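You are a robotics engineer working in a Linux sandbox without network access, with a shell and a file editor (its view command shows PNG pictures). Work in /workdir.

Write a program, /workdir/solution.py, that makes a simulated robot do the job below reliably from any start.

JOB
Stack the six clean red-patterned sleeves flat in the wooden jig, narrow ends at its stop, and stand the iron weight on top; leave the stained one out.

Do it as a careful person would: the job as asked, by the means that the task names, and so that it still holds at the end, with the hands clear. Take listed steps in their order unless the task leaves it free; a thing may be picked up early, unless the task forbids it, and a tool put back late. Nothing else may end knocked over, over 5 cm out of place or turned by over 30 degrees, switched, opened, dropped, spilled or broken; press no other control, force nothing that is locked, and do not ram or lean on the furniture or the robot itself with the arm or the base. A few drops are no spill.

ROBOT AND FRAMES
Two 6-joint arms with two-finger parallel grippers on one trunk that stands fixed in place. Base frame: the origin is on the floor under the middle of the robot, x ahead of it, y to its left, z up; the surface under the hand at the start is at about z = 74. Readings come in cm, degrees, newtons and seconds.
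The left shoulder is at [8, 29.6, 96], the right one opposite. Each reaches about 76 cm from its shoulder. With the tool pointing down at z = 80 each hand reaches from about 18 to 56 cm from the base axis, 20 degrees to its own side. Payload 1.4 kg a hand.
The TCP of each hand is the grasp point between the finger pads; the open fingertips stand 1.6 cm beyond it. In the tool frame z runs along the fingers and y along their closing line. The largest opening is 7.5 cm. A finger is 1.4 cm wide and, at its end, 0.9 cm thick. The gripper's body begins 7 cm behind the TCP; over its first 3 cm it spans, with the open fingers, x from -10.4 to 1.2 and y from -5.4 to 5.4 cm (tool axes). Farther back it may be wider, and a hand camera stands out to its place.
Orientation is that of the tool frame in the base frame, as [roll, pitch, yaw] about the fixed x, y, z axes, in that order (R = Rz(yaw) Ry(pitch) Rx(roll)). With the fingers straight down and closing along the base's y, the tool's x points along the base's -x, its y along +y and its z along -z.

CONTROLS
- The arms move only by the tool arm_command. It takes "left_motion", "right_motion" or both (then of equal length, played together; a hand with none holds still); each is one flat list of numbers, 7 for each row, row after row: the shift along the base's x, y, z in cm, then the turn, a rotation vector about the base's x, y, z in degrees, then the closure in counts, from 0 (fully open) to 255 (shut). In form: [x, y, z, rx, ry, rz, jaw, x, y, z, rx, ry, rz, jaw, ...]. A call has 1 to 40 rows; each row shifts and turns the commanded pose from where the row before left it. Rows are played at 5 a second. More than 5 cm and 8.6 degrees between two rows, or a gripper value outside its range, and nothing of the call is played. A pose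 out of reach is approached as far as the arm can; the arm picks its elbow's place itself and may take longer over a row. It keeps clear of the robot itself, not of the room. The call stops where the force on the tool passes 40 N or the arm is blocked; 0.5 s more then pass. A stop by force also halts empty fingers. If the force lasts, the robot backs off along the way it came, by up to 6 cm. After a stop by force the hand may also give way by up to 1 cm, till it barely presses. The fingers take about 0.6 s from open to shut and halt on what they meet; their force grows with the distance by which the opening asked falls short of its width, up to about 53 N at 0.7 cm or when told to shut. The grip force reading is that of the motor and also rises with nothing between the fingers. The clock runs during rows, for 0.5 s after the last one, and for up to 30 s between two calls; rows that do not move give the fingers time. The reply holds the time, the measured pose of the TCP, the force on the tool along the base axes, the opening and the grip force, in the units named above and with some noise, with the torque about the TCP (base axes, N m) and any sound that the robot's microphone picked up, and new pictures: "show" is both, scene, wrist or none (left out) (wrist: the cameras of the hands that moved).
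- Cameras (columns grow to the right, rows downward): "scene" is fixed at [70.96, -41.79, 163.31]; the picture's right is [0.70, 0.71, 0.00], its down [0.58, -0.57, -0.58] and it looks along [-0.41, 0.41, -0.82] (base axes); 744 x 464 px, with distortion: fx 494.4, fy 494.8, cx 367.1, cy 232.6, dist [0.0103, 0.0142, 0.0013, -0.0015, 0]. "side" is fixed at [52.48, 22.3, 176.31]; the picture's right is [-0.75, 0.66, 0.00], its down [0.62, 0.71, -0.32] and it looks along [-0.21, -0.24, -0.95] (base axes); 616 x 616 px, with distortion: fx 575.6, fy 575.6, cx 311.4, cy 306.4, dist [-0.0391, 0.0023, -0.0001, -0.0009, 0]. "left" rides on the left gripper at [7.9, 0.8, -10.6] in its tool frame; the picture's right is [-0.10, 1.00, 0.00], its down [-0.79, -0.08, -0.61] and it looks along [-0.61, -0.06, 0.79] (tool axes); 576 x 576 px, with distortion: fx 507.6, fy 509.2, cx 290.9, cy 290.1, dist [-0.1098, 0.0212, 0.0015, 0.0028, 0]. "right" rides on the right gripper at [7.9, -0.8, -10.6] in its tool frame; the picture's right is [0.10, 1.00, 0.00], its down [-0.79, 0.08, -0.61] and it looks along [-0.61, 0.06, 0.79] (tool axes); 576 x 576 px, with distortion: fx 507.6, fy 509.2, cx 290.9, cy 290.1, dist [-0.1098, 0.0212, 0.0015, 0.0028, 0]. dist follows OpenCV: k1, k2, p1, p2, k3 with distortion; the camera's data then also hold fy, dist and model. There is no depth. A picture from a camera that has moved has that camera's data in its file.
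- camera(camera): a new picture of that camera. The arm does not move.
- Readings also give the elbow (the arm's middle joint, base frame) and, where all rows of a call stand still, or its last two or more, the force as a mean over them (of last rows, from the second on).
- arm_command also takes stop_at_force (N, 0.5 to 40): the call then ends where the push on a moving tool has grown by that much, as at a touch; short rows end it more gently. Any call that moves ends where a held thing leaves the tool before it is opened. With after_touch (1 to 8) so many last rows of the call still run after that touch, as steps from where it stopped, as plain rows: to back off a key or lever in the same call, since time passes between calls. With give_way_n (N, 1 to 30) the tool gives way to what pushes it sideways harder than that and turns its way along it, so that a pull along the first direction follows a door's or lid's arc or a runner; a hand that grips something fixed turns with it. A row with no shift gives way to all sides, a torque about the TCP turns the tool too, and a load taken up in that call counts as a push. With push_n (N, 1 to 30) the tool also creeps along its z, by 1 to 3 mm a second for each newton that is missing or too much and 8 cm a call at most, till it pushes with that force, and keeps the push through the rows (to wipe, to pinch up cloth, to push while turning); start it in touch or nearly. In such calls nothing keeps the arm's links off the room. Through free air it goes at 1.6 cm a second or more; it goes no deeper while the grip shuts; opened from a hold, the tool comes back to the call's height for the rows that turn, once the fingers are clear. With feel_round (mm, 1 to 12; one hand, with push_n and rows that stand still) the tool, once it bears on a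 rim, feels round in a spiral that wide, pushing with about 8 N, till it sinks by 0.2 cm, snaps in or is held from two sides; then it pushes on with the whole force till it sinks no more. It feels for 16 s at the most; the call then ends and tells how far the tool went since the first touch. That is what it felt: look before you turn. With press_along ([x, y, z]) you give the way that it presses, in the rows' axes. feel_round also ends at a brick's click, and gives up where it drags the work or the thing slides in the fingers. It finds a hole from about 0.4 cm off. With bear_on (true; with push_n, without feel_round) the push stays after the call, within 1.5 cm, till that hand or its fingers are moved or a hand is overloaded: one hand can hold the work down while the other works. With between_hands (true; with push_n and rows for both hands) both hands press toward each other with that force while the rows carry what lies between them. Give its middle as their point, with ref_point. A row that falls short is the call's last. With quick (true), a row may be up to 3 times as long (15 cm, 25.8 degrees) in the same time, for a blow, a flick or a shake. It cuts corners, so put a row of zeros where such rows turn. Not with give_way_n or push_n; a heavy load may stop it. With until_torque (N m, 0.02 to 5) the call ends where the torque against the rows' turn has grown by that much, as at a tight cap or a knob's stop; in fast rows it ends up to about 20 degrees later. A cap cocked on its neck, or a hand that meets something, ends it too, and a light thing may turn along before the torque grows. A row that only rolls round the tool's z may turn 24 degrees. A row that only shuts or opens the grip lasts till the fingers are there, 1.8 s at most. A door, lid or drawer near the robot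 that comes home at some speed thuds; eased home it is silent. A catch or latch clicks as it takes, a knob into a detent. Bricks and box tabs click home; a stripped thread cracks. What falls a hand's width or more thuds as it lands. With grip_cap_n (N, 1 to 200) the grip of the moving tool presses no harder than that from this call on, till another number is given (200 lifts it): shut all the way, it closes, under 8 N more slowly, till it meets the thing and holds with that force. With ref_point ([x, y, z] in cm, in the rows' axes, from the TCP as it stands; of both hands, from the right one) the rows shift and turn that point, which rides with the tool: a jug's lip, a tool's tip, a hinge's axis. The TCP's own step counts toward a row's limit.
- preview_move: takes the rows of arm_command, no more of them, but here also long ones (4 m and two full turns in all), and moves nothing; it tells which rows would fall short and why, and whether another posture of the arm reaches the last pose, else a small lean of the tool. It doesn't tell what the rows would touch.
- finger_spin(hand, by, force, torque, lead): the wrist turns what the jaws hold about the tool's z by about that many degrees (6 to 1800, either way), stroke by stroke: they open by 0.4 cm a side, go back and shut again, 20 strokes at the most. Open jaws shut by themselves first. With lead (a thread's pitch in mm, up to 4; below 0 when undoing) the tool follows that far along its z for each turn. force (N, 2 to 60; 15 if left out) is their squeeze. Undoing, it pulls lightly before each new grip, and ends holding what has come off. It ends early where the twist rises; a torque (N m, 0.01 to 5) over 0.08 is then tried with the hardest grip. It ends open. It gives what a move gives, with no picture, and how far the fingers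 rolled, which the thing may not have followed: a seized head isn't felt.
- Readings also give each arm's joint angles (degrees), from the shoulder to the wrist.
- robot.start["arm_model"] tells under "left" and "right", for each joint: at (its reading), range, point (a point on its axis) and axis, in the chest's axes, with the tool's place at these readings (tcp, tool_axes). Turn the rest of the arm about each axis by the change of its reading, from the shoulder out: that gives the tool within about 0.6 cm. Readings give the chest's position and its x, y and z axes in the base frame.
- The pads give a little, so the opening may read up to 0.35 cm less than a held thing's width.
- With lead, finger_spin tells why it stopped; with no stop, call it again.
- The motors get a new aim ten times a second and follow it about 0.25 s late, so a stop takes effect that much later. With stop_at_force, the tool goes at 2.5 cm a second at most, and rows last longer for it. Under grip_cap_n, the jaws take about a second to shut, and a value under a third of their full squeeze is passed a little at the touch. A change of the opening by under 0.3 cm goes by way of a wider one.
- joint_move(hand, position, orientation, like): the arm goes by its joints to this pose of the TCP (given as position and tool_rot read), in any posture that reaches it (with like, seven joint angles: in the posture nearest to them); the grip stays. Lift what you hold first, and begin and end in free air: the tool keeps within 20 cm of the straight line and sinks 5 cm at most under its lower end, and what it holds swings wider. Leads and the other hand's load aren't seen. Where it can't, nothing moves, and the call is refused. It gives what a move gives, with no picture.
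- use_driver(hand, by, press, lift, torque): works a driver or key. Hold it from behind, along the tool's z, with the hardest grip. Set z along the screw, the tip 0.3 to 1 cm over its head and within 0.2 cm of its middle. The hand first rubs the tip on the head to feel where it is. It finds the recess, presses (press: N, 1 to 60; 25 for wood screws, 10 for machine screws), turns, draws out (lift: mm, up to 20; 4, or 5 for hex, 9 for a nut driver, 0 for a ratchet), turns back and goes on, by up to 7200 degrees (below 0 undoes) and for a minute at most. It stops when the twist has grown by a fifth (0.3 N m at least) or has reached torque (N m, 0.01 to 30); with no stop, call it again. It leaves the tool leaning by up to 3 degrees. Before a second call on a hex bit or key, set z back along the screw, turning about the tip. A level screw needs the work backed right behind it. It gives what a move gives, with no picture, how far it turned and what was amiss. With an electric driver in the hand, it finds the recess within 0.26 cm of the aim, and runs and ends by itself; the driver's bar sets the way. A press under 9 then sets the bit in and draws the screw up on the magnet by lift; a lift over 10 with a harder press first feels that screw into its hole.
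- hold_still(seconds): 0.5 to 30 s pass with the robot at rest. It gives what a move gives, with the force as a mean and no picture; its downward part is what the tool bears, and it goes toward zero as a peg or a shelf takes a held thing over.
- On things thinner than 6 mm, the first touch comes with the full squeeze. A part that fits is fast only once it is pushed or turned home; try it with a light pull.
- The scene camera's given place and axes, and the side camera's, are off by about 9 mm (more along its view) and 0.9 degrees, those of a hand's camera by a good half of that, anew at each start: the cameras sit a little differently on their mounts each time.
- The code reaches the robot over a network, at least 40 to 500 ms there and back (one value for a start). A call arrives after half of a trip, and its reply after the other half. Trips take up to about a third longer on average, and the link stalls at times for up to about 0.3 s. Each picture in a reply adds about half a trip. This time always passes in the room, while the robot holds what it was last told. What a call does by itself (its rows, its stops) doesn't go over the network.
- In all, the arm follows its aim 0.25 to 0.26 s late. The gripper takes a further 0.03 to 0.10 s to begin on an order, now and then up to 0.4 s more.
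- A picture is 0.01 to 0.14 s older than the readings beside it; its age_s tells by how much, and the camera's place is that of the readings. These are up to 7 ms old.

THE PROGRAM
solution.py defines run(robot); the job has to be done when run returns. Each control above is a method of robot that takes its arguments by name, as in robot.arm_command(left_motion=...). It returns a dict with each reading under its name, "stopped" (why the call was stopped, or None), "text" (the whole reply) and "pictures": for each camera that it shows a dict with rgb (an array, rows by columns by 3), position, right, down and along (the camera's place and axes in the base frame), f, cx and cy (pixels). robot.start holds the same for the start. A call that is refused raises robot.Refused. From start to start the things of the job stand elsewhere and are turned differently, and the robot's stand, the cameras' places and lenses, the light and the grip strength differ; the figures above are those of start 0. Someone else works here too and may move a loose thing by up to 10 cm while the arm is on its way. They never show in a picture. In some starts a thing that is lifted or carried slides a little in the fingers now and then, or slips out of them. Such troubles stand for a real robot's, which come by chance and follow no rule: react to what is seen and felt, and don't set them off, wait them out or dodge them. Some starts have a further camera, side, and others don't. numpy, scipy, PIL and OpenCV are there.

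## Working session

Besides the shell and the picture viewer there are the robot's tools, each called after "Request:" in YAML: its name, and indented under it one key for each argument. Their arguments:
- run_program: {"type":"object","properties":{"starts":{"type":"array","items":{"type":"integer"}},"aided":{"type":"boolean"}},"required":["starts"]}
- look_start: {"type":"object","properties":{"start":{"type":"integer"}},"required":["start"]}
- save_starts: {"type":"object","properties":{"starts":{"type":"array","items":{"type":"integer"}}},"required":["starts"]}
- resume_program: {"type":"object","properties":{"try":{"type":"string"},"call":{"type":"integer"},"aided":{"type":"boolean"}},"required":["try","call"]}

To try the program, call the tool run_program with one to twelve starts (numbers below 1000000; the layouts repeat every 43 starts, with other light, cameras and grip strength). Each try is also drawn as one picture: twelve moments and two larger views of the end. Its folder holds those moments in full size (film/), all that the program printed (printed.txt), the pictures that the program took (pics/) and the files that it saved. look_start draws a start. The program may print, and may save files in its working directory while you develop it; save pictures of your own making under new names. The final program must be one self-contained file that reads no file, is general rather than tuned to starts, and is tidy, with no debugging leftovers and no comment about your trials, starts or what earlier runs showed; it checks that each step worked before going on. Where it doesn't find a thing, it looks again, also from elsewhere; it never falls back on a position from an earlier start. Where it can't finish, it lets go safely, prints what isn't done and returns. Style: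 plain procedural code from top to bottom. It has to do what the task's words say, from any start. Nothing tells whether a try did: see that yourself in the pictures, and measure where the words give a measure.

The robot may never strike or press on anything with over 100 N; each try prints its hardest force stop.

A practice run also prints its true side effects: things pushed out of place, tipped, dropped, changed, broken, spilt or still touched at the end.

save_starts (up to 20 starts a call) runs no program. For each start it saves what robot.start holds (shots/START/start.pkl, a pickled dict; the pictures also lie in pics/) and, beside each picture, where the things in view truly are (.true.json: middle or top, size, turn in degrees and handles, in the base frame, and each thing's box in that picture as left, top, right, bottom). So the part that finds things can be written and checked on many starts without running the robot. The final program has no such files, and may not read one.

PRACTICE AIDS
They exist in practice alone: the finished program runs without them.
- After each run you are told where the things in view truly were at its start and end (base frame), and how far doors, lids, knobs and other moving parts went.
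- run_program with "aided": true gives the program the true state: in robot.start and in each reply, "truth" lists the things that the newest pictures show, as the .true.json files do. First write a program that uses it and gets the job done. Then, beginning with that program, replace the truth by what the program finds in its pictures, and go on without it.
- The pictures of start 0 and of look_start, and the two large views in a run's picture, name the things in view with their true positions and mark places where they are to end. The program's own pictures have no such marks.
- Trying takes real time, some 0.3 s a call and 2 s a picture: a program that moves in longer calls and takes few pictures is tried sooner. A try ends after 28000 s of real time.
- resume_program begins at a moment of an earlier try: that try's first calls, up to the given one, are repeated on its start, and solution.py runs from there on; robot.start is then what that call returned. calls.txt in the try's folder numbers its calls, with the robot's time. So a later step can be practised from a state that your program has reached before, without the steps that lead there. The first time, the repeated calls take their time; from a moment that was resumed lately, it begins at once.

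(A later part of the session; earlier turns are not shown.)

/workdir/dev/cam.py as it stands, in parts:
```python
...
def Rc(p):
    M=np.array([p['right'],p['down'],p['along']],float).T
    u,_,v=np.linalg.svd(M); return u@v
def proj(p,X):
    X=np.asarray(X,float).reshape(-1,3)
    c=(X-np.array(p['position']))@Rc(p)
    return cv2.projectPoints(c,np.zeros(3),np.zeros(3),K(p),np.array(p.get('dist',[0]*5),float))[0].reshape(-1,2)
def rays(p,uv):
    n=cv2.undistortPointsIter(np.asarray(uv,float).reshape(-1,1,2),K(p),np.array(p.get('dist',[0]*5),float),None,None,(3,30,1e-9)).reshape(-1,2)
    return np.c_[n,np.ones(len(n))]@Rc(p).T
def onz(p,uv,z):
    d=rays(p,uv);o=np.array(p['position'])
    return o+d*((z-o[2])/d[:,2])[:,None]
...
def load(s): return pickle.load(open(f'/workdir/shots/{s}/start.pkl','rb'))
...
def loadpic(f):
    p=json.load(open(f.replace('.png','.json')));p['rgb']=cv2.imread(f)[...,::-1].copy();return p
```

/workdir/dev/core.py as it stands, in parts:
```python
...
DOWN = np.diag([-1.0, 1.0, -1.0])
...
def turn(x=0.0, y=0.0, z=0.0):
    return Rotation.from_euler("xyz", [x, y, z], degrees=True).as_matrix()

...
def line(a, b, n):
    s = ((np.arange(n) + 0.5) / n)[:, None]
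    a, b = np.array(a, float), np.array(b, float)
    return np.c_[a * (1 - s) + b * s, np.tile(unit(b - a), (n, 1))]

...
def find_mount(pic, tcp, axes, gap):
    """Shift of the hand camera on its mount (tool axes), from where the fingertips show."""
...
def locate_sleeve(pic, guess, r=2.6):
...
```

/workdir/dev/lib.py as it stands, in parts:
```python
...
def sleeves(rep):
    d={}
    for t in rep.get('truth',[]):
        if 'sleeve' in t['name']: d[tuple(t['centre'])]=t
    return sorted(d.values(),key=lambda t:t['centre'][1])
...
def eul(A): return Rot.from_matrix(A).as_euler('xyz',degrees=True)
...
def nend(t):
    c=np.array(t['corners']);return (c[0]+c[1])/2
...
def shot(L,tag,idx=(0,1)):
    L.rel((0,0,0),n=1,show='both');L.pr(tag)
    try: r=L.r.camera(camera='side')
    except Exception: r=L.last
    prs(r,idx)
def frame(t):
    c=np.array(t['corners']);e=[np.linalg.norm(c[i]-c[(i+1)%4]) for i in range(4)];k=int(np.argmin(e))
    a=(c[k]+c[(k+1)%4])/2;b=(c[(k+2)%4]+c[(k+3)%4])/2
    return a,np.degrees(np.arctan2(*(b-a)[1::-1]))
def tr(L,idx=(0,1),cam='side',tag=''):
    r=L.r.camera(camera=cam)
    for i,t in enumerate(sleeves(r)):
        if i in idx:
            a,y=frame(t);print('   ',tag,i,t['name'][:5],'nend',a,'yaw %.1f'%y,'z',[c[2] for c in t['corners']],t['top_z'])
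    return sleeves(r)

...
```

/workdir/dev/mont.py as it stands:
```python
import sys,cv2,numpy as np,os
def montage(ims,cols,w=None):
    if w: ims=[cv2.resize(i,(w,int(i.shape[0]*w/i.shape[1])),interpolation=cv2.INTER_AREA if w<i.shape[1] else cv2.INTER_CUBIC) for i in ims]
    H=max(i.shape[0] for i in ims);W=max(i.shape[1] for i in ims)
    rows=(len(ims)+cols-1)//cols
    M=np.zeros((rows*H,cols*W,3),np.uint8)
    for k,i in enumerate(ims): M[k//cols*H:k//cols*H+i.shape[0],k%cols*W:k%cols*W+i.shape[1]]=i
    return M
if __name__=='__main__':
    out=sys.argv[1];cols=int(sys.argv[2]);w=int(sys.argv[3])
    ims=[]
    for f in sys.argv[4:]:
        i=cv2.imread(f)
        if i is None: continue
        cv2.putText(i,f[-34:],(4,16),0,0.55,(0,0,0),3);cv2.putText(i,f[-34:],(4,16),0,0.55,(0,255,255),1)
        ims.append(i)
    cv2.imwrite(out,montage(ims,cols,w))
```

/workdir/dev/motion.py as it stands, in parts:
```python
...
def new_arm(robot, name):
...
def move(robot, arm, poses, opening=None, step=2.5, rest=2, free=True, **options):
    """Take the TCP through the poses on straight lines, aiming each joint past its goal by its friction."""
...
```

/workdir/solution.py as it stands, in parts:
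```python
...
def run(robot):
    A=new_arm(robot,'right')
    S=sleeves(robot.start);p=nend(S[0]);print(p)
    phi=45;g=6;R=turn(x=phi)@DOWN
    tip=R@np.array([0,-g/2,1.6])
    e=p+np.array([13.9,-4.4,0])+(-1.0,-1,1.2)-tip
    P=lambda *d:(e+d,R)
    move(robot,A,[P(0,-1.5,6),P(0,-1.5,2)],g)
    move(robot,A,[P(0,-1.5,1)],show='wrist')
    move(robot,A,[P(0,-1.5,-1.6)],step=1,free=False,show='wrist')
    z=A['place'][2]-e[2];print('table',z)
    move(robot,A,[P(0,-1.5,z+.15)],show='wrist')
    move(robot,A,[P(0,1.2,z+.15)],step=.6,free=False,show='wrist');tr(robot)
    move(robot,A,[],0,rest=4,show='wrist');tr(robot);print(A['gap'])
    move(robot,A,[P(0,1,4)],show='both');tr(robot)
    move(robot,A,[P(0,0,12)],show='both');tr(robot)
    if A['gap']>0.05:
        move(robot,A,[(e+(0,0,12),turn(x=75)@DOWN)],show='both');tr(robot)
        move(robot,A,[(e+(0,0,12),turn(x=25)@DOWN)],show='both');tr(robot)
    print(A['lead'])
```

```bash
cd /workdir; cat > dev/trk.py <<'EOF'
import sys;sys.path.insert(0,'/workdir/dev')
from cam import *
import core
from scipy.optimize import least_squares
from scipy.spatial.transform import Rotation as Rot
np.set_printoptions(precision=2,suppress=True)
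def rel(f0,fs,z,tip=np.array([0,-3,1.6])):
    p0=loadpic(f0)
    def G(p):
        a=p['rgb'].astype(np.float32);return np.clip(500*(a[...,0]-a[...,1])/(a[...,0]+20),0,255).astype(np.uint8)
    a=p0['rgb'].astype(int);m=((a[...,0]-a[...,1]>60)&(a[...,0]>120)&(a[...,1]-a[...,2]<35)).astype(np.uint8)
    m=cv2.dilate(m,np.ones((5,5)));m[400:]=0;m[:,:150]=0
    k0=cv2.goodFeaturesToTrack(G(p0),200,.05,8,mask=m).reshape(-1,2);X0=onz(p0,k0,z)
    cam=np.array([7.9,-.8,-10.6]);CA=np.array([[.1,1,0],[-.79,.08,-.61],[-.61,.06,.79]]).T
    for f in fs:
        p=loadpic(f);pr=proj(p,X0).astype(np.float32)
        Hm=cv2.findHomography(k0,pr)[0];w=cv2.warpPerspective(G(p0),Hm,(576,576));pr=cv2.perspectiveTransform(k0[None],Hm)[0]
        uv,stt,err=cv2.calcOpticalFlowPyrLK(w,G(p),pr,None,winSize=(25,25),maxLevel=2)
        ok=(stt.ravel()>0)&(err.ravel()<15)
        T=np.array(p['position'])+Rc(p)@np.linalg.inv(CA)@(tip-cam)
        def res(x): return (proj(p,Rot.from_rotvec(-x[3:],degrees=True).apply(X0[ok]-T-x[:3])+T)-uv[ok]).ravel()
        r=least_squares(res,np.zeros(6),loss='cauchy',f_scale=.5)
        print(f[-13:],ok.sum(),'tip read',T,'seen-read',r.x,np.median(abs(r.fun)).round(2))
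if __name__=='__main__':
    F=sorted(glob.glob(sys.argv[1]+'/pics/*_right.png'))[1:]
    rel(F[0],F[:int(sys.argv[2])],float(sys.argv[3]))
EOF
python3 dev/trk.py runs/017_start1 4 75.9;python3 dev/trk.py runs/015_start1 5 75.9
```

```text
003_right.png 132 tip read [42.45 -9.87 77.31] seen-read [ 0.  0. -0. -0. -0. -0.] 0.0
004_right.png 85 tip read [42.44 -9.72 74.99] seen-read [-0.03 -0.12  0.08 -0.21 -0.31 -0.28] 0.11
005_right.png 85 tip read [42.54 -9.83 75.11] seen-read [-0.11 -0.01  0.02 -0.22 -0.21 -0.02] 0.1
006_right.png 108 tip read [42.78 -8.77 75.1 ] seen-read [ 0.   -0.38  0.09 -0.22  0.   -0.54] 0.14
007_right.png 120 tip read [41.95 -9.75 78.24] seen-read [ 0.  0. -0. -0. -0. -0.] 0.0
008_right.png 104 tip read [41.48 -9.96 75.53] seen-read [-0.11 -0.    0.06 -0.3  -0.42  0.06] 0.08
009_right.png 105 tip read [41.42 -9.8  75.48] seen-read [-0.03 -0.16  0.08 -0.22 -0.43 -0.22] 0.08
011_right.png 48 tip read [41.37 -9.66 75.47] seen-read [ 0.01 -0.34  0.07 -0.29 -0.33 -0.5 ] 0.07
013_right.png 95 tip read [41.33 -9.49 75.44] seen-read [ 0.05 -0.57  0.06 -0.38 -0.21 -0.65] 0.08
```

```bash
cd /workdir; sed -i 's/z+.15/z+.38/g; s/P(0,1.2,z+.38)/P(0,1.5,z+.42)/' solution.py
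```

```text
(no output)
```

Request:
run_program:
  starts: [1]
  aided: true

```text
start 1: the program ran to its end; ended at 19 s after 12 calls; force stops 0; side effects: none; picture: runs/018_start1/film.png
truly, at the start (base frame, cm): red-patterned sleeve middle [43.4, 39.2, 75.0]; red-patterned sleeve middle [43.7, 31.9, 75.0]; red-patterned sleeve middle [44.0, 25.1, 75.0]; red-patterned sleeve middle [43.4, 17.9, 75.0]; red-patterned sleeve middle [44.0, 3.9, 75.0]; red-patterned sleeve middle [43.4, -3.2, 75.0]; round iron weight middle [63.7, -15.8, 76.3], turned -60.0 degrees; red locking key middle [33.5, -37.0, 75.0], turned -83.0 degrees; steel printing frame middle [36.0, -54.5, 74.9], turned -90.0 degrees; red locking key middle [41.5, -37.0, 75.0], turned -98.0 degrees; stained red-patterned sleeve middle [43.7, 11.1, 75.0]; spit picture block middle [52.8, -41.5, 75.2], turned -2.0 degrees; letter r block middle [52.8, -48.0, 75.2], turned -96.0 degrees; letter a block middle [52.8, -35.0, 75.2], turned -87.0 degrees; letter a block middle [60.5, -46.1, 75.2], turned 88.0 degrees; letter o block middle [60.5, -40.6, 75.2], turned -85.0 degrees
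truly, at the end (base frame, cm): red-patterned sleeve middle [43.4, 39.2, 75.0]; red-patterned sleeve middle [43.7, 31.9, 75.0]; red-patterned sleeve middle [44.0, 25.1, 75.0]; red-patterned sleeve middle [43.4, 17.9, 75.0]; red-patterned sleeve middle [44.0, 3.9, 75.0]; red-patterned sleeve middle [43.4, -3.2, 75.0]; round iron weight middle [63.7, -15.8, 76.3], turned -60.0 degrees; stained red-patterned sleeve middle [43.7, 11.1, 75.0]; letter a block middle [52.8, -35.0, 75.2], turned -87.0 degrees; red locking key middle [41.5, -37.0, 75.0], turned -98.0 degrees; red locking key middle [33.5, -37.0, 75.0], turned -83.0 degrees; letter m block middle [60.5, -35.0, 75.2], turned -94.0 degrees; spit picture block middle [52.8, -41.5, 75.2], turned -2.0 degrees; letter o block middle [60.5, -40.6, 75.2], turned -85.0 degrees
[29.7 -3.  75. ]
  mv t 4.9 err [-0.53 -0.06 -0.53] [-0.4  1.1 -0.2] F [0.  0.1 2.6] gap 6.02 
  mv t 6.2 err [ 0.13 -0.02  0.01] [ 0.   0.2 -0.2] F [-5.7 -0.1  2.3] gap 6.02 
  mv t 7.9 err [-0.64 -0.07  0.28] [-0.1  1.1  0.1] F [-2.8 -1.1  5.7] gap 5.97 
table -1.3226911934581267
  mv t 9.3 err [-0.17  0.01 -0.08] [-0.1  0.2  0. ] F [ 0.   0.2 -3.6] gap 6.0 
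  mv t 11.5 err [ 0.3  -1.61 -0.16] [-2.88  1.16 -2.37] F [-9.2 -7.8  5. ] gap 6.01 
      0 red-p nend [29.7 -3.  75. ] yaw -0.6 z [75.0, 75.0, 75.0, 75.1] 75.1
      1 red-p nend [30.3  4.  75. ] yaw -0.2 z [75.0, 75.0, 75.0, 75.1] 75.1
      0 red-p nend [29.7 -3.  75. ] yaw -0.6 z [75.0, 75.0, 75.0, 75.1] 75.1
      1 red-p nend [30.3  4.  75. ] yaw -0.2 z [75.0, 75.0, 75.0, 75.1] 75.1
0.0
  mv t 15.8 err [0.19 0.06 0.19] [ 0.1 -0.6  0.2] F [ 0.   0.4 -3.8] gap 0.0 
      0 red-p nend [29.7 -3.  75. ] yaw -0.6 z [75.0, 75.0, 75.0, 75.1] 75.1
      1 red-p nend [30.3  4.  75. ] yaw -0.2 z [75.0, 75.0, 75.0, 75.1] 75.1
  mv t 18.2 err [-0.13  0.06  0.12] [ 0.  -0.1  0.1] F [-1.8  0.2 -4.6] gap 0.0 
      0 red-p nend [29.7 -3.  75. ] yaw -0.6 z [75.0, 75.0, 75.0, 75.1] 75.1
      1 red-p nend [30.3  4.  75. ] yaw -0.2 z [75.0, 75.0, 75.0, 75.1] 75.1
[[-0.38 -1.11 -1.02 -0.73 -1.05 -0.57]
 [ 0.2   1.11  1.17  0.78  0.76  0.26]]
```

```bash
cd /workdir; python3 dev/mont.py dev/m1.png 4 450 $(ls runs/018_start1/pics/*_right.png | tail -n +3) $(ls runs/018_start1/pics/*_scene.png | tail -4)
```

```text
(no output)
```

View /workdir/dev/m1.png

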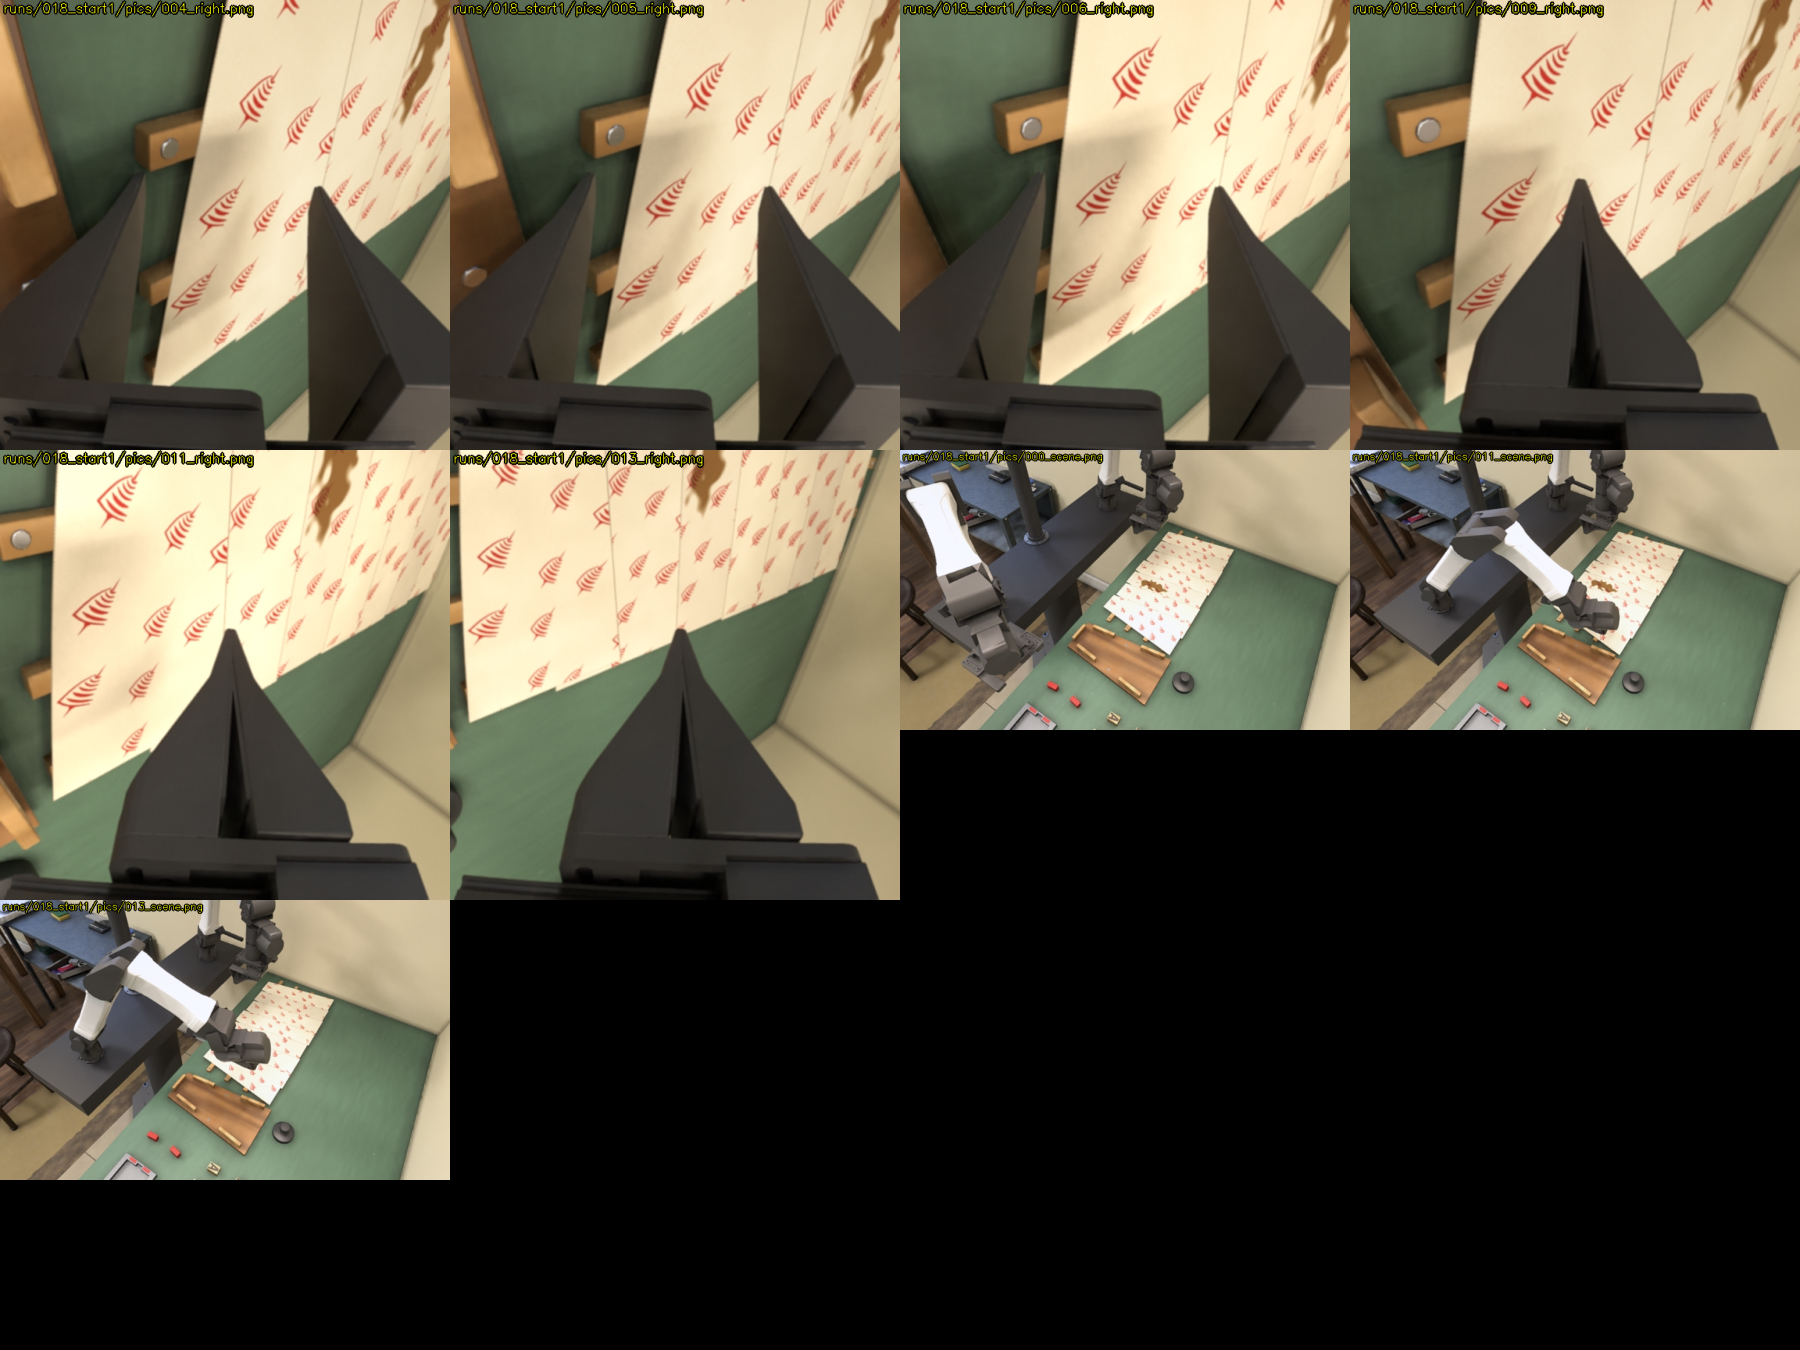

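```bash
cd /workdir; cat > dev/zoom.py <<'EOF'
import sys,cv2,numpy as np
sys.path.insert(0,'/workdir/dev');from mont import montage
def zoom(f,x0,y0,x1,y1,s,g=.7):
    im=cv2.imread(f)[y0:y1,x0:x1];im=cv2.resize(im,None,fx=s,fy=s,interpolation=cv2.INTER_CUBIC);im=(255*(im/255.)**g).astype(np.uint8)
    for x in range((x0+19)//20*20,x1,20):
        cv2.line(im,(int((x-x0+.5)*s),0),(int((x-x0+.5)*s),8),(0,255,255));cv2.putText(im,str(x),(int((x-x0)*s)-10,20),0,.35,(0,255,255))
    for y in range((y0+19)//20*20,y1,20):
        cv2.line(im,(0,int((y-y0+.5)*s)),(8,int((y-y0+.5)*s)),(0,255,255));cv2.putText(im,str(y),(10,int((y-y0)*s)+5),0,.35,(0,255,255))
    return im
if __name__=='__main__':
    a=list(map(int,sys.argv[1].split(',')));cv2.imwrite('/workdir/dev/m1.png',montage([zoom(f,*a) for f in sys.argv[2:]],len(sys.argv)-2))
EOF
python3 dev/zoom.py 0,60,280,500,2 runs/018_start1/pics/003_right.png runs/018_start1/pics/005_right.png runs/018_start1/pics/006_right.png
```

```text
[ WARN:0@0.024] global loadsave.cpp:275 findDecoder imread_('runs/018_start1/pics/003_right.png'): can't open/read file: check file path/integrity
Traceback (most recent call last):
  File "/workdir/dev/zoom.py", line 11, in <module>
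    a=list(map(int,sys.argv[1].split(',')));cv2.imwrite('/workdir/dev/m1.png',montage([zoom(f,*a) for f in sys.argv[2:]],len(sys.argv)-2))
                                                                                       ~~~~^^^^^^
  File "/workdir/dev/zoom.py", line 4, in zoom
    im=cv2.imread(f)[y0:y1,x0:x1];im=cv2.resize(im,None,fx=s,fy=s,interpolation=cv2.INTER_CUBIC);im=(255*(im/255.)**g).astype(np.uint8)
       ~~~~~~~~~~~~~^^^^^^^^^^^^^
TypeError: 'NoneType' object is not subscriptable
```

View /workdir/dev/m1.png

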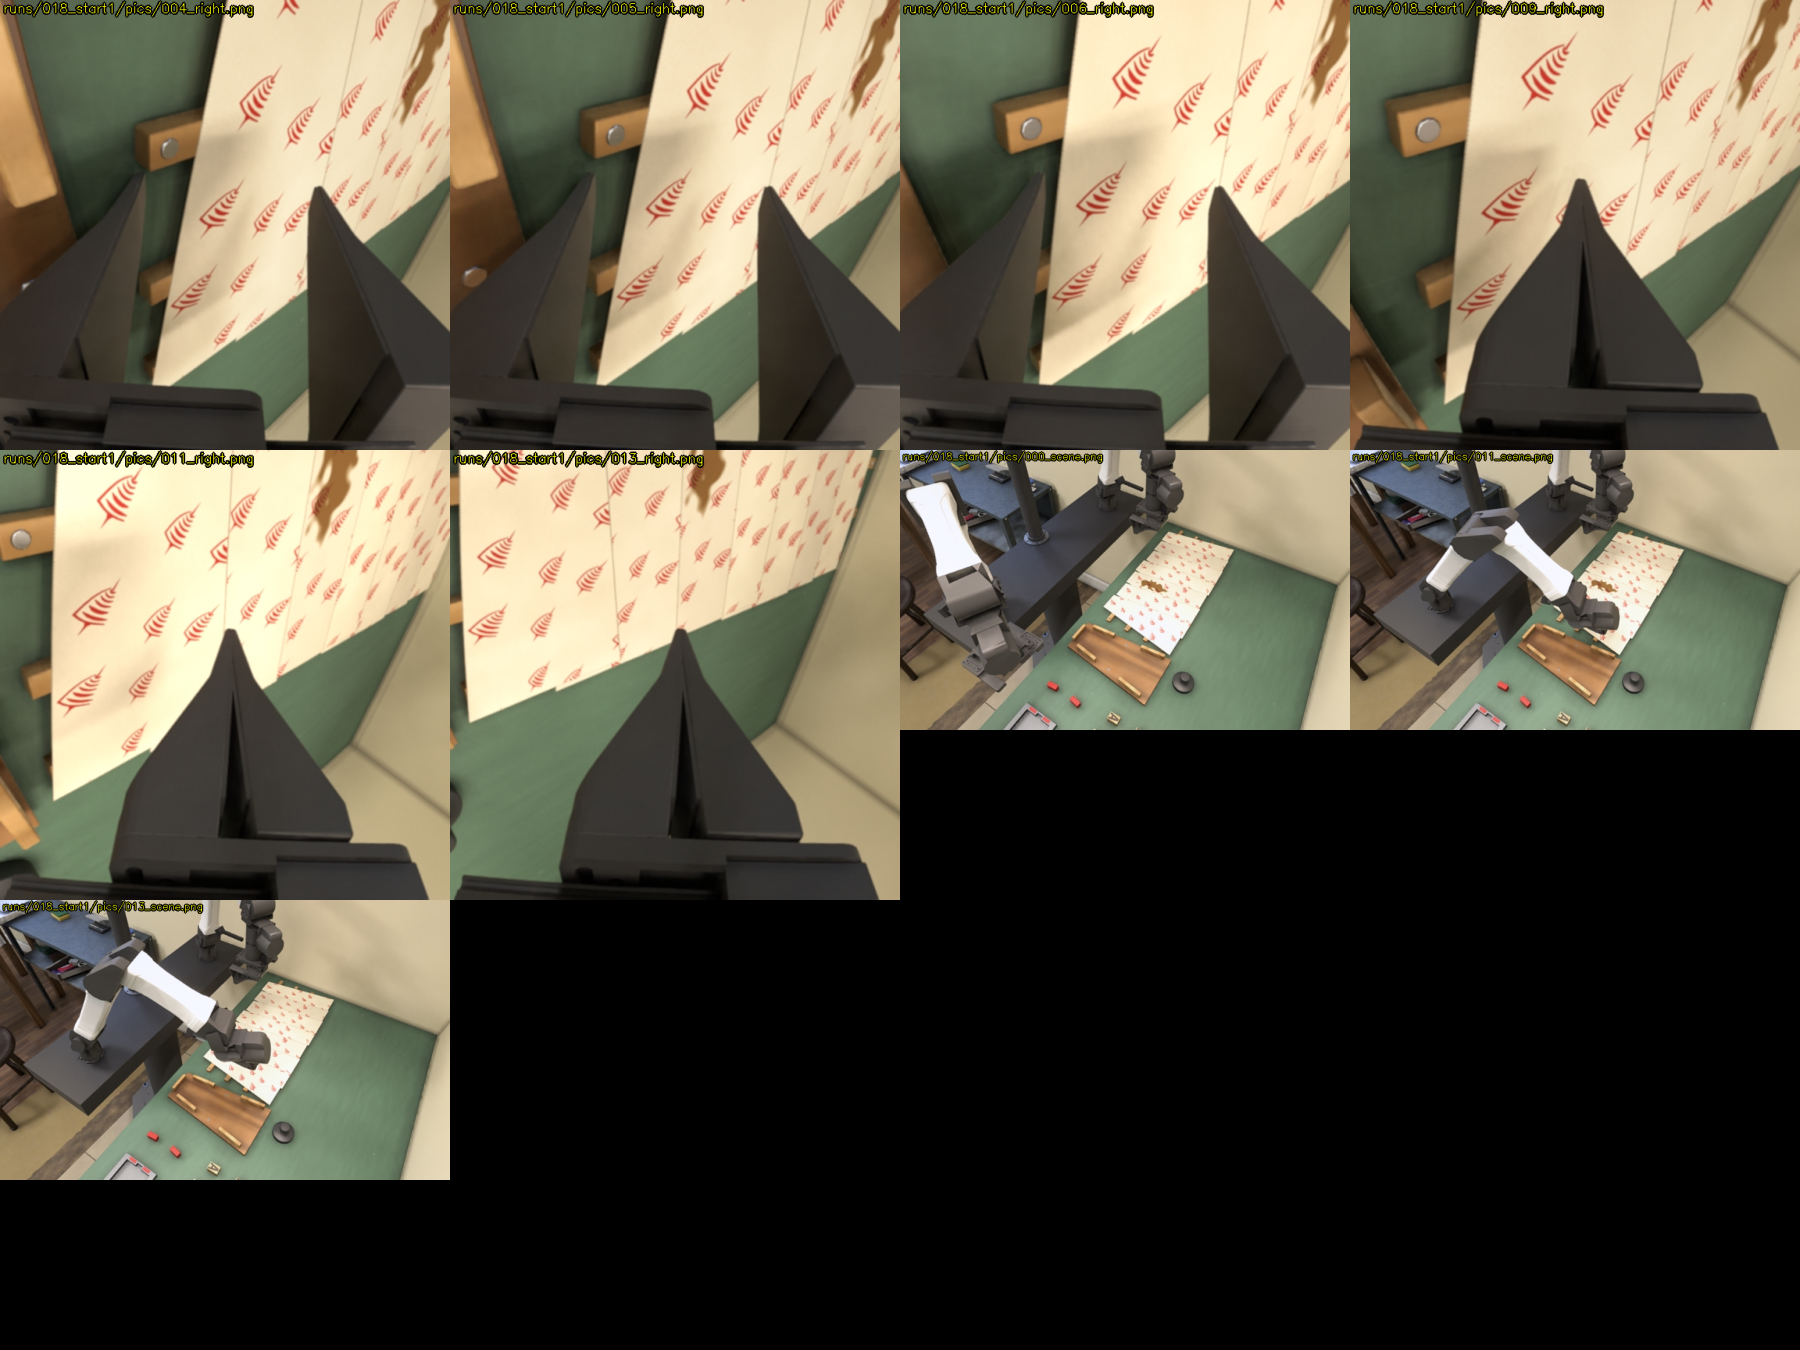

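```bash
cd /workdir; ls runs/018_start1/pics/*_right.png | tr '\n' ' '; python3 dev/zoom.py 0,60,280,500,2 runs/017_start1/pics/003_right.png runs/018_start1/pics/005_right.png runs/018_start1/pics/006_right.png
```

```text
runs/018_start1/pics/000_right.png runs/018_start1/pics/002_right.png runs/018_start1/pics/004_right.png runs/018_start1/pics/005_right.png runs/018_start1/pics/006_right.png runs/018_start1/pics/009_right.png runs/018_start1/pics/011_right.png runs/018_start1/pics/013_right.png 
```

View /workdir/dev/m1.png

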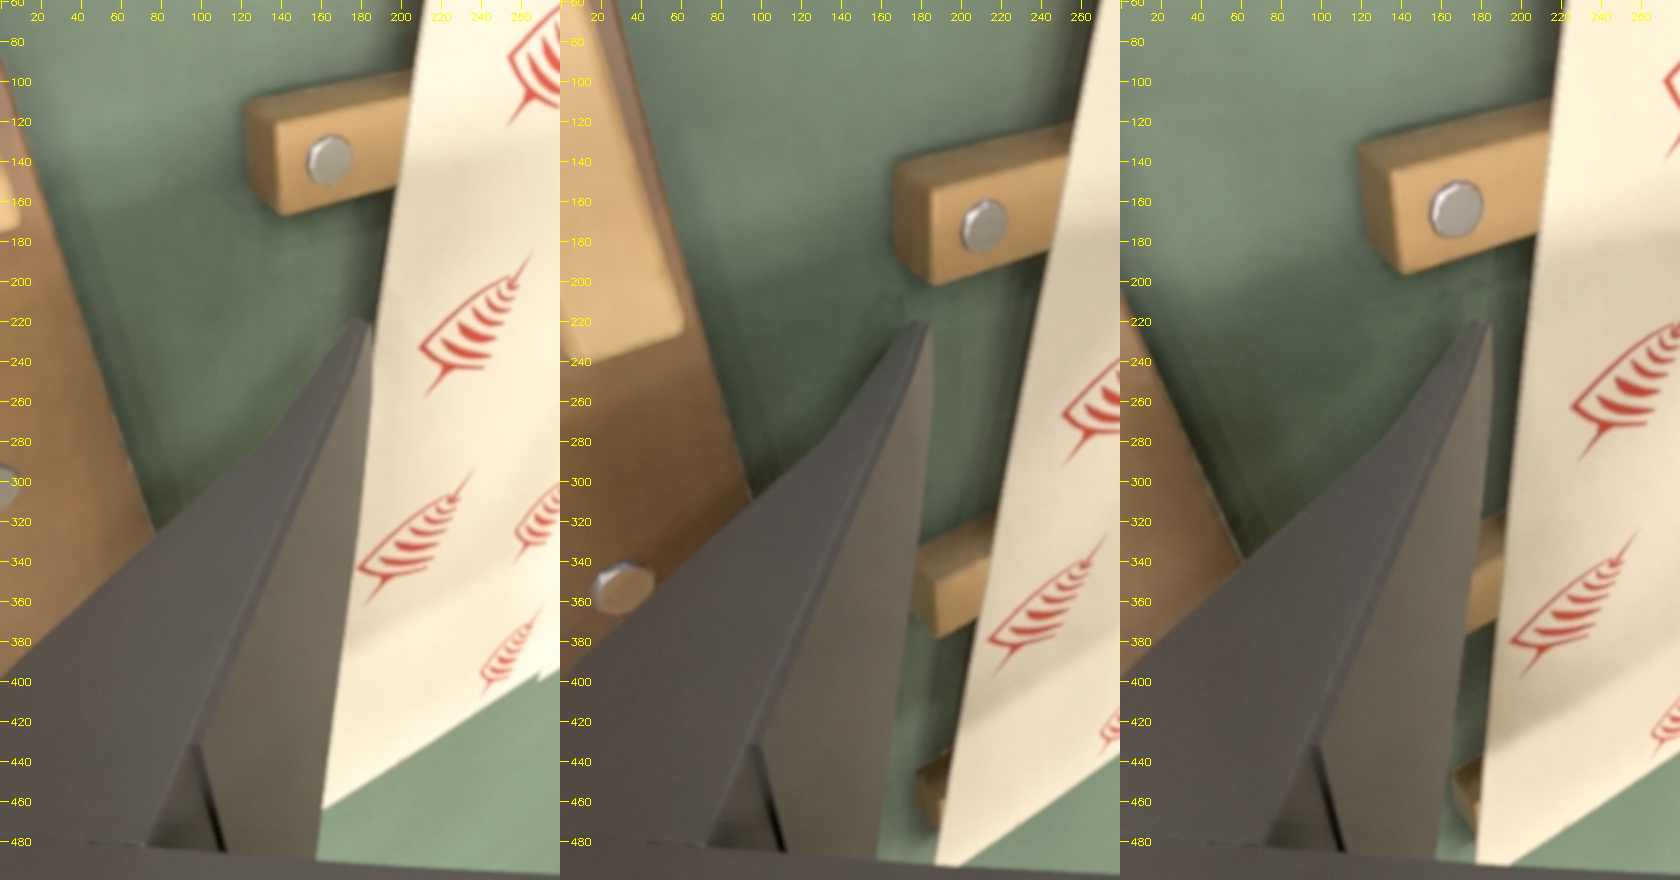

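```bash
cd /workdir; cat > dev/t6.py <<'EOF'
import sys;sys.path.insert(0,'/workdir/dev')
from cam import *
from core import *
st=load(1);h='right'
m=find_mount(st['pictures'][h],np.array(st[h+'_position']),turn(*st[h+'_tool_rot']),st[h+'_finger_gap'])[0];print(m)
cam=np.array([7.9,-.8,-10.6]);CA=np.array([[.1,1,0],[-.79,.08,-.61],[-.61,.06,.79]]).T
R=turn(x=45)@DOWN
def L(f):
    p=loadpic(f);p['position']=np.array(p['position'])+R@m;return p
a,b,c=L('runs/017_start1/pics/003_right.png'),L('runs/018_start1/pics/005_right.png'),L('runs/018_start1/pics/006_right.png')
def tri(*o):
    A=0;B=0
    for p,uv in o:
        d=rays(p,[uv])[0];d/=np.linalg.norm(d);M=np.eye(3)-np.outer(d,d);A=A+M;B=B+M@p['position']
    return np.linalg.solve(A,B)
for n,u,v in [('top-',(138,121),(185,154)),('top+',(140,167),(186,202)),('bot-',(122,112),(166,141)),('screw',(164,139),(212,172)),('leaf',(211,233),(251,266))]:
    print(n,tri((a,u),(b,v)))
for z in (75.8,76.1):
  print(z,onz(b,[(185,154),(186,202),(188,350),(188,378),(187,493),(270,60),(210,345)],z))
print('tip b',onz(b,[(183,220)],75.2),'tip c',onz(c,[(183,220)],75.2), onz(c,[(136,145),(141,196),(222,60),(190,345)],76))
EOF
python3 dev/t6.py
```

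```text
[-0.13 -0.18 -0.05]
top- [ 39.19 -10.88  76.47]
top+ [ 40.33 -10.98  76.59]
bot- [ 39.2  -10.82  75.6 ]
screw [ 39.72 -10.28  76.66]
leaf [43.58 -8.3  76.07]
75.8 [[ 39.53 -10.42  75.8 ]
 [ 40.82 -10.42  75.8 ]
 [ 45.97 -10.54  75.8 ]
 [ 47.22 -10.59  75.8 ]
 [ 53.92 -10.97  75.8 ]
 [ 37.63  -7.83  75.8 ]
 [ 46.28  -9.67  75.8 ]]
76.1 [[ 39.38 -10.63  76.1 ]
 [ 40.63 -10.63  76.1 ]
 [ 45.61 -10.74  76.1 ]
 [ 46.82 -10.79  76.1 ]
 [ 53.31 -11.16  76.1 ]
 [ 37.54  -8.12  76.1 ]
 [ 45.91  -9.9   76.1 ]]
tip b [[ 41.73 -10.13  75.2 ]] tip c [[42.15 -8.8  75.2 ]] [[ 39.33 -10.28  76.  ]
 [ 40.57 -10.32  76.  ]
 [ 37.86  -7.93  76.  ]
 [ 45.95  -9.41  76.  ]]
```

```bash
cd /workdir; sed -i 's/phi=45;g=6/phi=37;g=4/; s/\[13.9,-4.4,0\]/[13.6,-4.4,0]/; s/z+.38/z+.28/g; s/z+.42/z+.3/' solution.py
```

```text
(no output)
```

Request:
run_program:
  starts: [1]
  aided: true

```text
start 1: the program ran to its end; ended at 18 s after 12 calls; force stops 0; side effects: none; picture: runs/019_start1/film.png
truly, at the start (base frame, cm): red-patterned sleeve middle [43.4, 39.2, 75.0]; red-patterned sleeve middle [43.7, 31.9, 75.0]; red-patterned sleeve middle [44.0, 25.1, 75.0]; red-patterned sleeve middle [43.4, 17.9, 75.0]; red-patterned sleeve middle [44.0, 3.9, 75.0]; red-patterned sleeve middle [43.4, -3.2, 75.0]; round iron weight middle [63.7, -15.8, 76.3], turned -60.0 degrees; red locking key middle [33.5, -37.0, 75.0], turned -83.0 degrees; steel printing frame middle [36.0, -54.5, 74.9], turned -90.0 degrees; red locking key middle [41.5, -37.0, 75.0], turned -98.0 degrees; stained red-patterned sleeve middle [43.7, 11.1, 75.0]; spit picture block middle [52.8, -41.5, 75.2], turned -2.0 degrees; letter r block middle [52.8, -48.0, 75.2], turned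 -96.0 degrees; letter a block middle [52.8, -35.0, 75.2], turned -87.0 degrees; letter a block middle [60.5, -46.1, 75.2], turned 88.0 degrees; letter o block middle [60.5, -40.6, 75.2], turned -85.0 degrees
truly, at the end (base frame, cm): red-patterned sleeve middle [43.4, 39.2, 75.0]; red-patterned sleeve middle [43.7, 31.9, 75.0]; red-patterned sleeve middle [44.0, 25.1, 75.0]; red-patterned sleeve middle [43.4, 17.9, 75.0]; red-patterned sleeve middle [44.0, 3.9, 75.0]; red-patterned sleeve middle [43.5, -2.8, 75.0]; round iron weight middle [63.7, -15.8, 76.3], turned -60.0 degrees; stained red-patterned sleeve middle [43.7, 11.1, 75.0]; letter a block middle [52.8, -35.0, 75.2], turned -87.0 degrees; red locking key middle [41.5, -37.0, 75.0], turned -98.0 degrees; red locking key middle [33.5, -37.0, 75.0], turned -83.0 degrees; letter m block middle [60.5, -35.0, 75.2], turned -94.0 degrees; spit picture block middle [52.8, -41.5, 75.2], turned -2.0 degrees; letter o block middle [60.5, -40.6, 75.2], turned -85.0 degrees; letter r block middle [52.8, -48.0, 75.2], turned -96.0 degrees
[29.7 -3.  75. ]
  mv t 5.0 err [-0.48 -0.07 -0.56] [-0.3  1.   0.1] F [1.4 0.2 2.5] gap 4.02 
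  mv t 6.3 err [ 0.26 -0.01  0.2 ] [ 0.1 -0.5 -0.2] F [-6.2 -0.8  2.5] gap 4.02 
  mv t 8.1 err [-0.49 -0.05  0.66] [-0.   1.   0.1] F [-1.4 -2.3  7.9] gap 3.97 
table -0.9414468623797774
  mv t 9.4 err [ 0.01 -0.03 -0.08] [-0.2  0.  -0.1] F [ 0.2 -0.2 -3.6] gap 4.0 
  mv t 11.8 err [ 0.02 -0.01  0.1 ] [-0.1 -0.1 -0.3] F [-7.1 -2.7  1.9] gap 4.0 
      0 red-p nend [29.75 -2.8  75.  ] yaw -1.1 z [75.0, 75.0, 75.0, 75.1] 75.1
      1 red-p nend [30.3  4.  75. ] yaw -0.2 z [75.0, 75.0, 75.0, 75.1] 75.1
      0 red-p nend [29.75 -2.5  75.  ] yaw -1.3 z [75.0, 75.0, 75.0, 75.1] 75.1
      1 red-p nend [30.3  4.  75. ] yaw -0.2 z [75.0, 75.0, 75.0, 75.1] 75.1
0.01
  mv t 15.7 err [0.3  0.17 0.62] [ 0.2 -1.1  0.1] F [-1.5  1.1 -2.6] gap 0.01 
      0 red-p nend [29.75 -2.5  75.  ] yaw -1.3 z [75.0, 75.0, 75.0, 75.1] 75.1
      1 red-p nend [30.3  4.  75. ] yaw -0.2 z [75.0, 75.0, 75.0, 75.1] 75.1
  mv t 17.9 err [-0.09 -0.03 -0.2 ] [-0.1  0.3  0. ] F [-1.3  1.  -3.6] gap 0.01 
      0 red-p nend [29.75 -2.5  75.  ] yaw -1.3 z [75.0, 75.0, 75.0, 75.1] 75.1
      1 red-p nend [30.3  4.  75. ] yaw -0.2 z [75.0, 75.0, 75.0, 75.1] 75.1
[[-0.33 -1.06 -0.98 -0.49 -0.91 -0.53]
 [ 0.23  1.26  1.18  0.88  0.68  0.58]]
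```

```bash
cd /workdir; python3 dev/mont.py dev/m1.png 4 400 $(ls runs/019_start1/pics/*_right.png | tail -n +3) $(ls runs/019_start1/pics/*_scene.png | tail -4)
```

```text
(no output)
```

View /workdir/dev/m1.png

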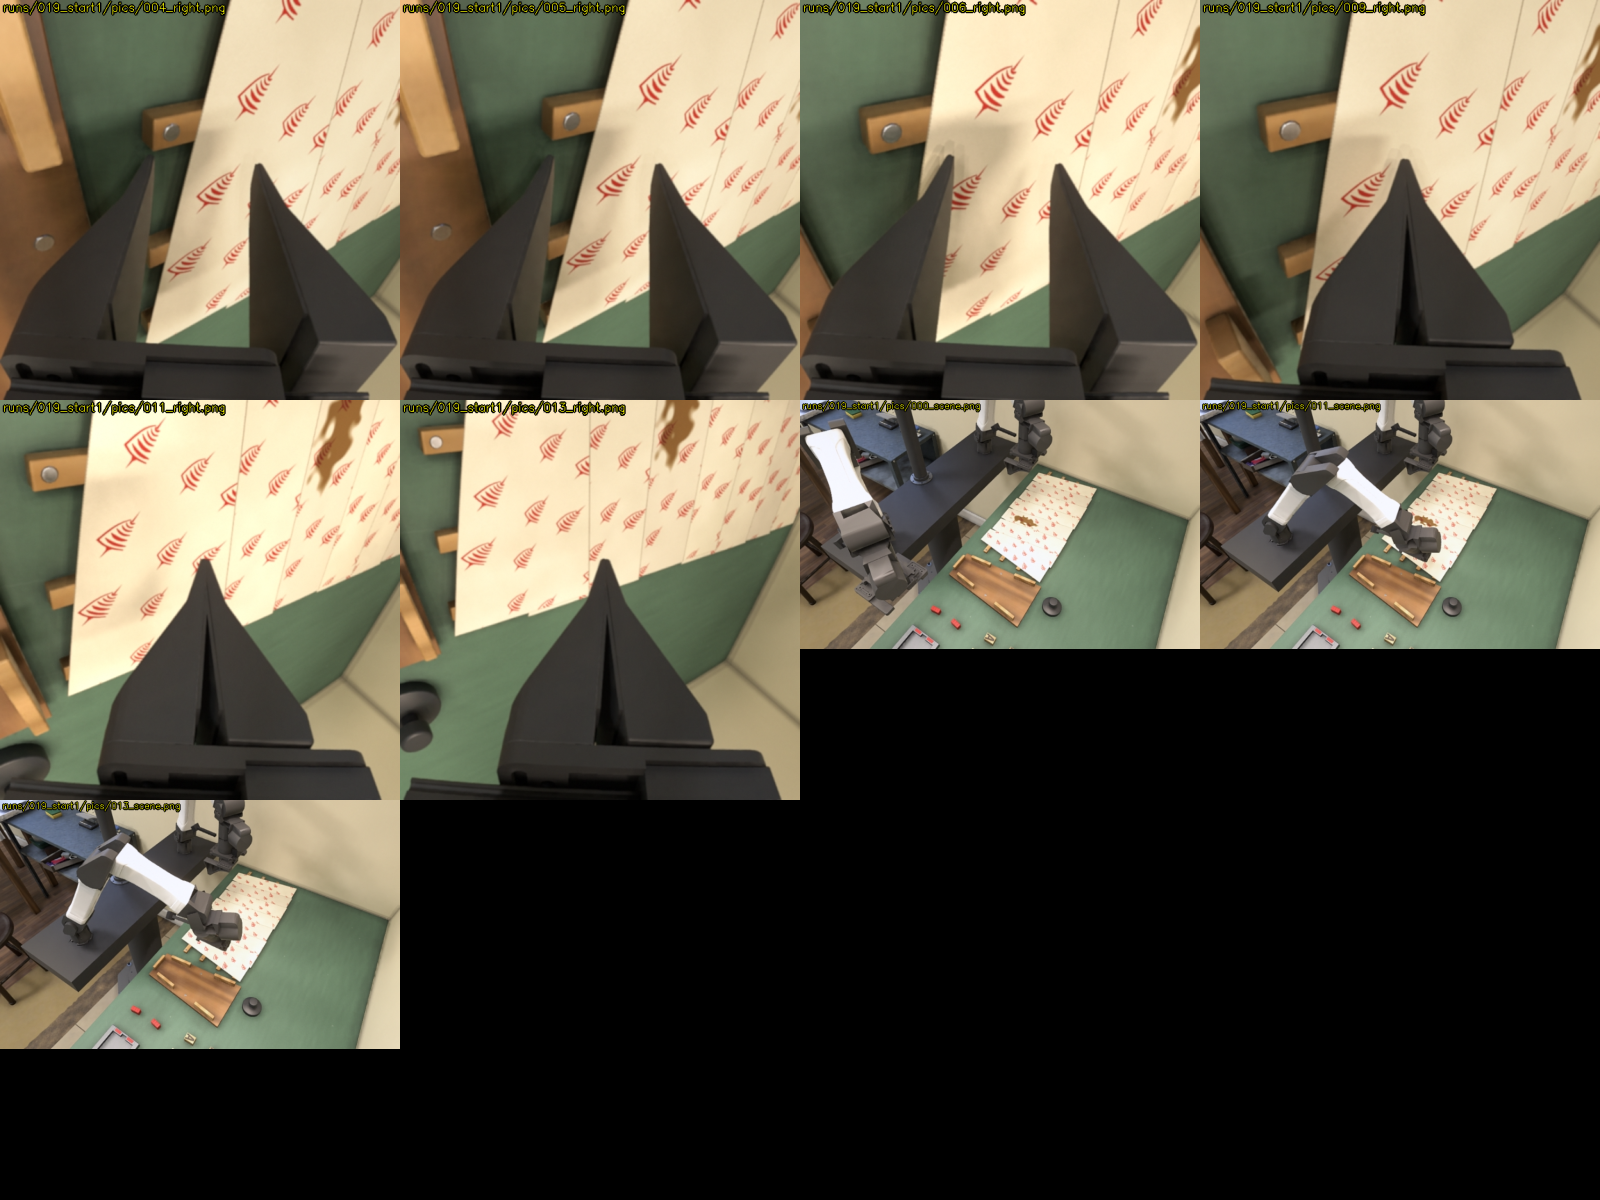

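```bash
cd /workdir
cat > dev/x.py <<'EOF'
import sys; sys.path.insert(0,'/workdir/dev')
from lib import sleeves,nend,frame,which,eul
from motion import *
def tr(robot,idx=(0,1)):
    S=sleeves(robot.camera(camera='side'))
    for i,t in enumerate(S):
        if i in idx:
            a,y=frame(t);print('     ',i,t['name'][:5],'nend',a,'yaw %.1f'%y,'z',[c[2] for c in t['corners']],t['top_z'],'w %.1f'%max(sorted([np.linalg.norm(np.subtract(t['corners'][k],t['corners'][k-1])) for k in range(4)])[:2]))
    return S
def wp(A):
    p=dict(A['reply']['pictures'][A['name']]);p['position']=np.array(p['position'])+A['axes']@A['mount'];return p
def look(A,g,r=2.6):
    g,good=locate_sleeve(wp(A),g,r);print('look',g[0],eul(g[1]),round(good[:32].mean(),2),round(good.mean(),2))
    return g[0],turn(z=eul(g[1])[2])
EOF
cat > solution.py <<'EOF'
import sys; sys.path.insert(0,'/workdir/dev')
from x import *
def run(robot):
    A=new_arm(robot,'right')
    S=sleeves(robot.start);g=(nend(S[0]),np.eye(3))
    P=lambda x,y,z,R=np.eye(3):(g[0]+g[1]@np.array([x,y,z+1.6]),g[1]@R@DOWN)
    move(robot,A,[P(1,0,8),P(1,0,3.5)],show='wrist');g=look(A,g)
    move(robot,A,[P(3.2,0,1.2),P(3.2,0,-.4)],0,step=1,free=False)
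    move(robot,A,[P(1.2,0,-.4),P(1.2,0,1.5)],step=1)
    g=(g[0]-[2,0,0],g[1])
    move(robot,A,[P(1,0,3)],7.2,show='wrist');g=look(A,g,1.5);tr(robot)
    move(robot,A,[P(.9,0,1)]);move(robot,A,[P(.9,0,-1.3)],step=1,free=False,show='wrist')
    z=A['place'][2]-P(0,0,0)[0][2]+.15;print('table',z)
    move(robot,A,[P(.9,0,z)])
    for gap in (3,1.5,0):
        move(robot,A,[],gap,rest=3,show='wrist');print('gap',A['gap']);tr(robot)
        move(robot,A,[P(.9,0,12)],show='both');tr(robot)
        move(robot,A,[P(.9,0,z)],free=False)
    move(robot,A,[],7,rest=3,show='wrist');move(robot,A,[P(.9,0,5)]);tr(robot)
EOF
```

```text
(no output)
```

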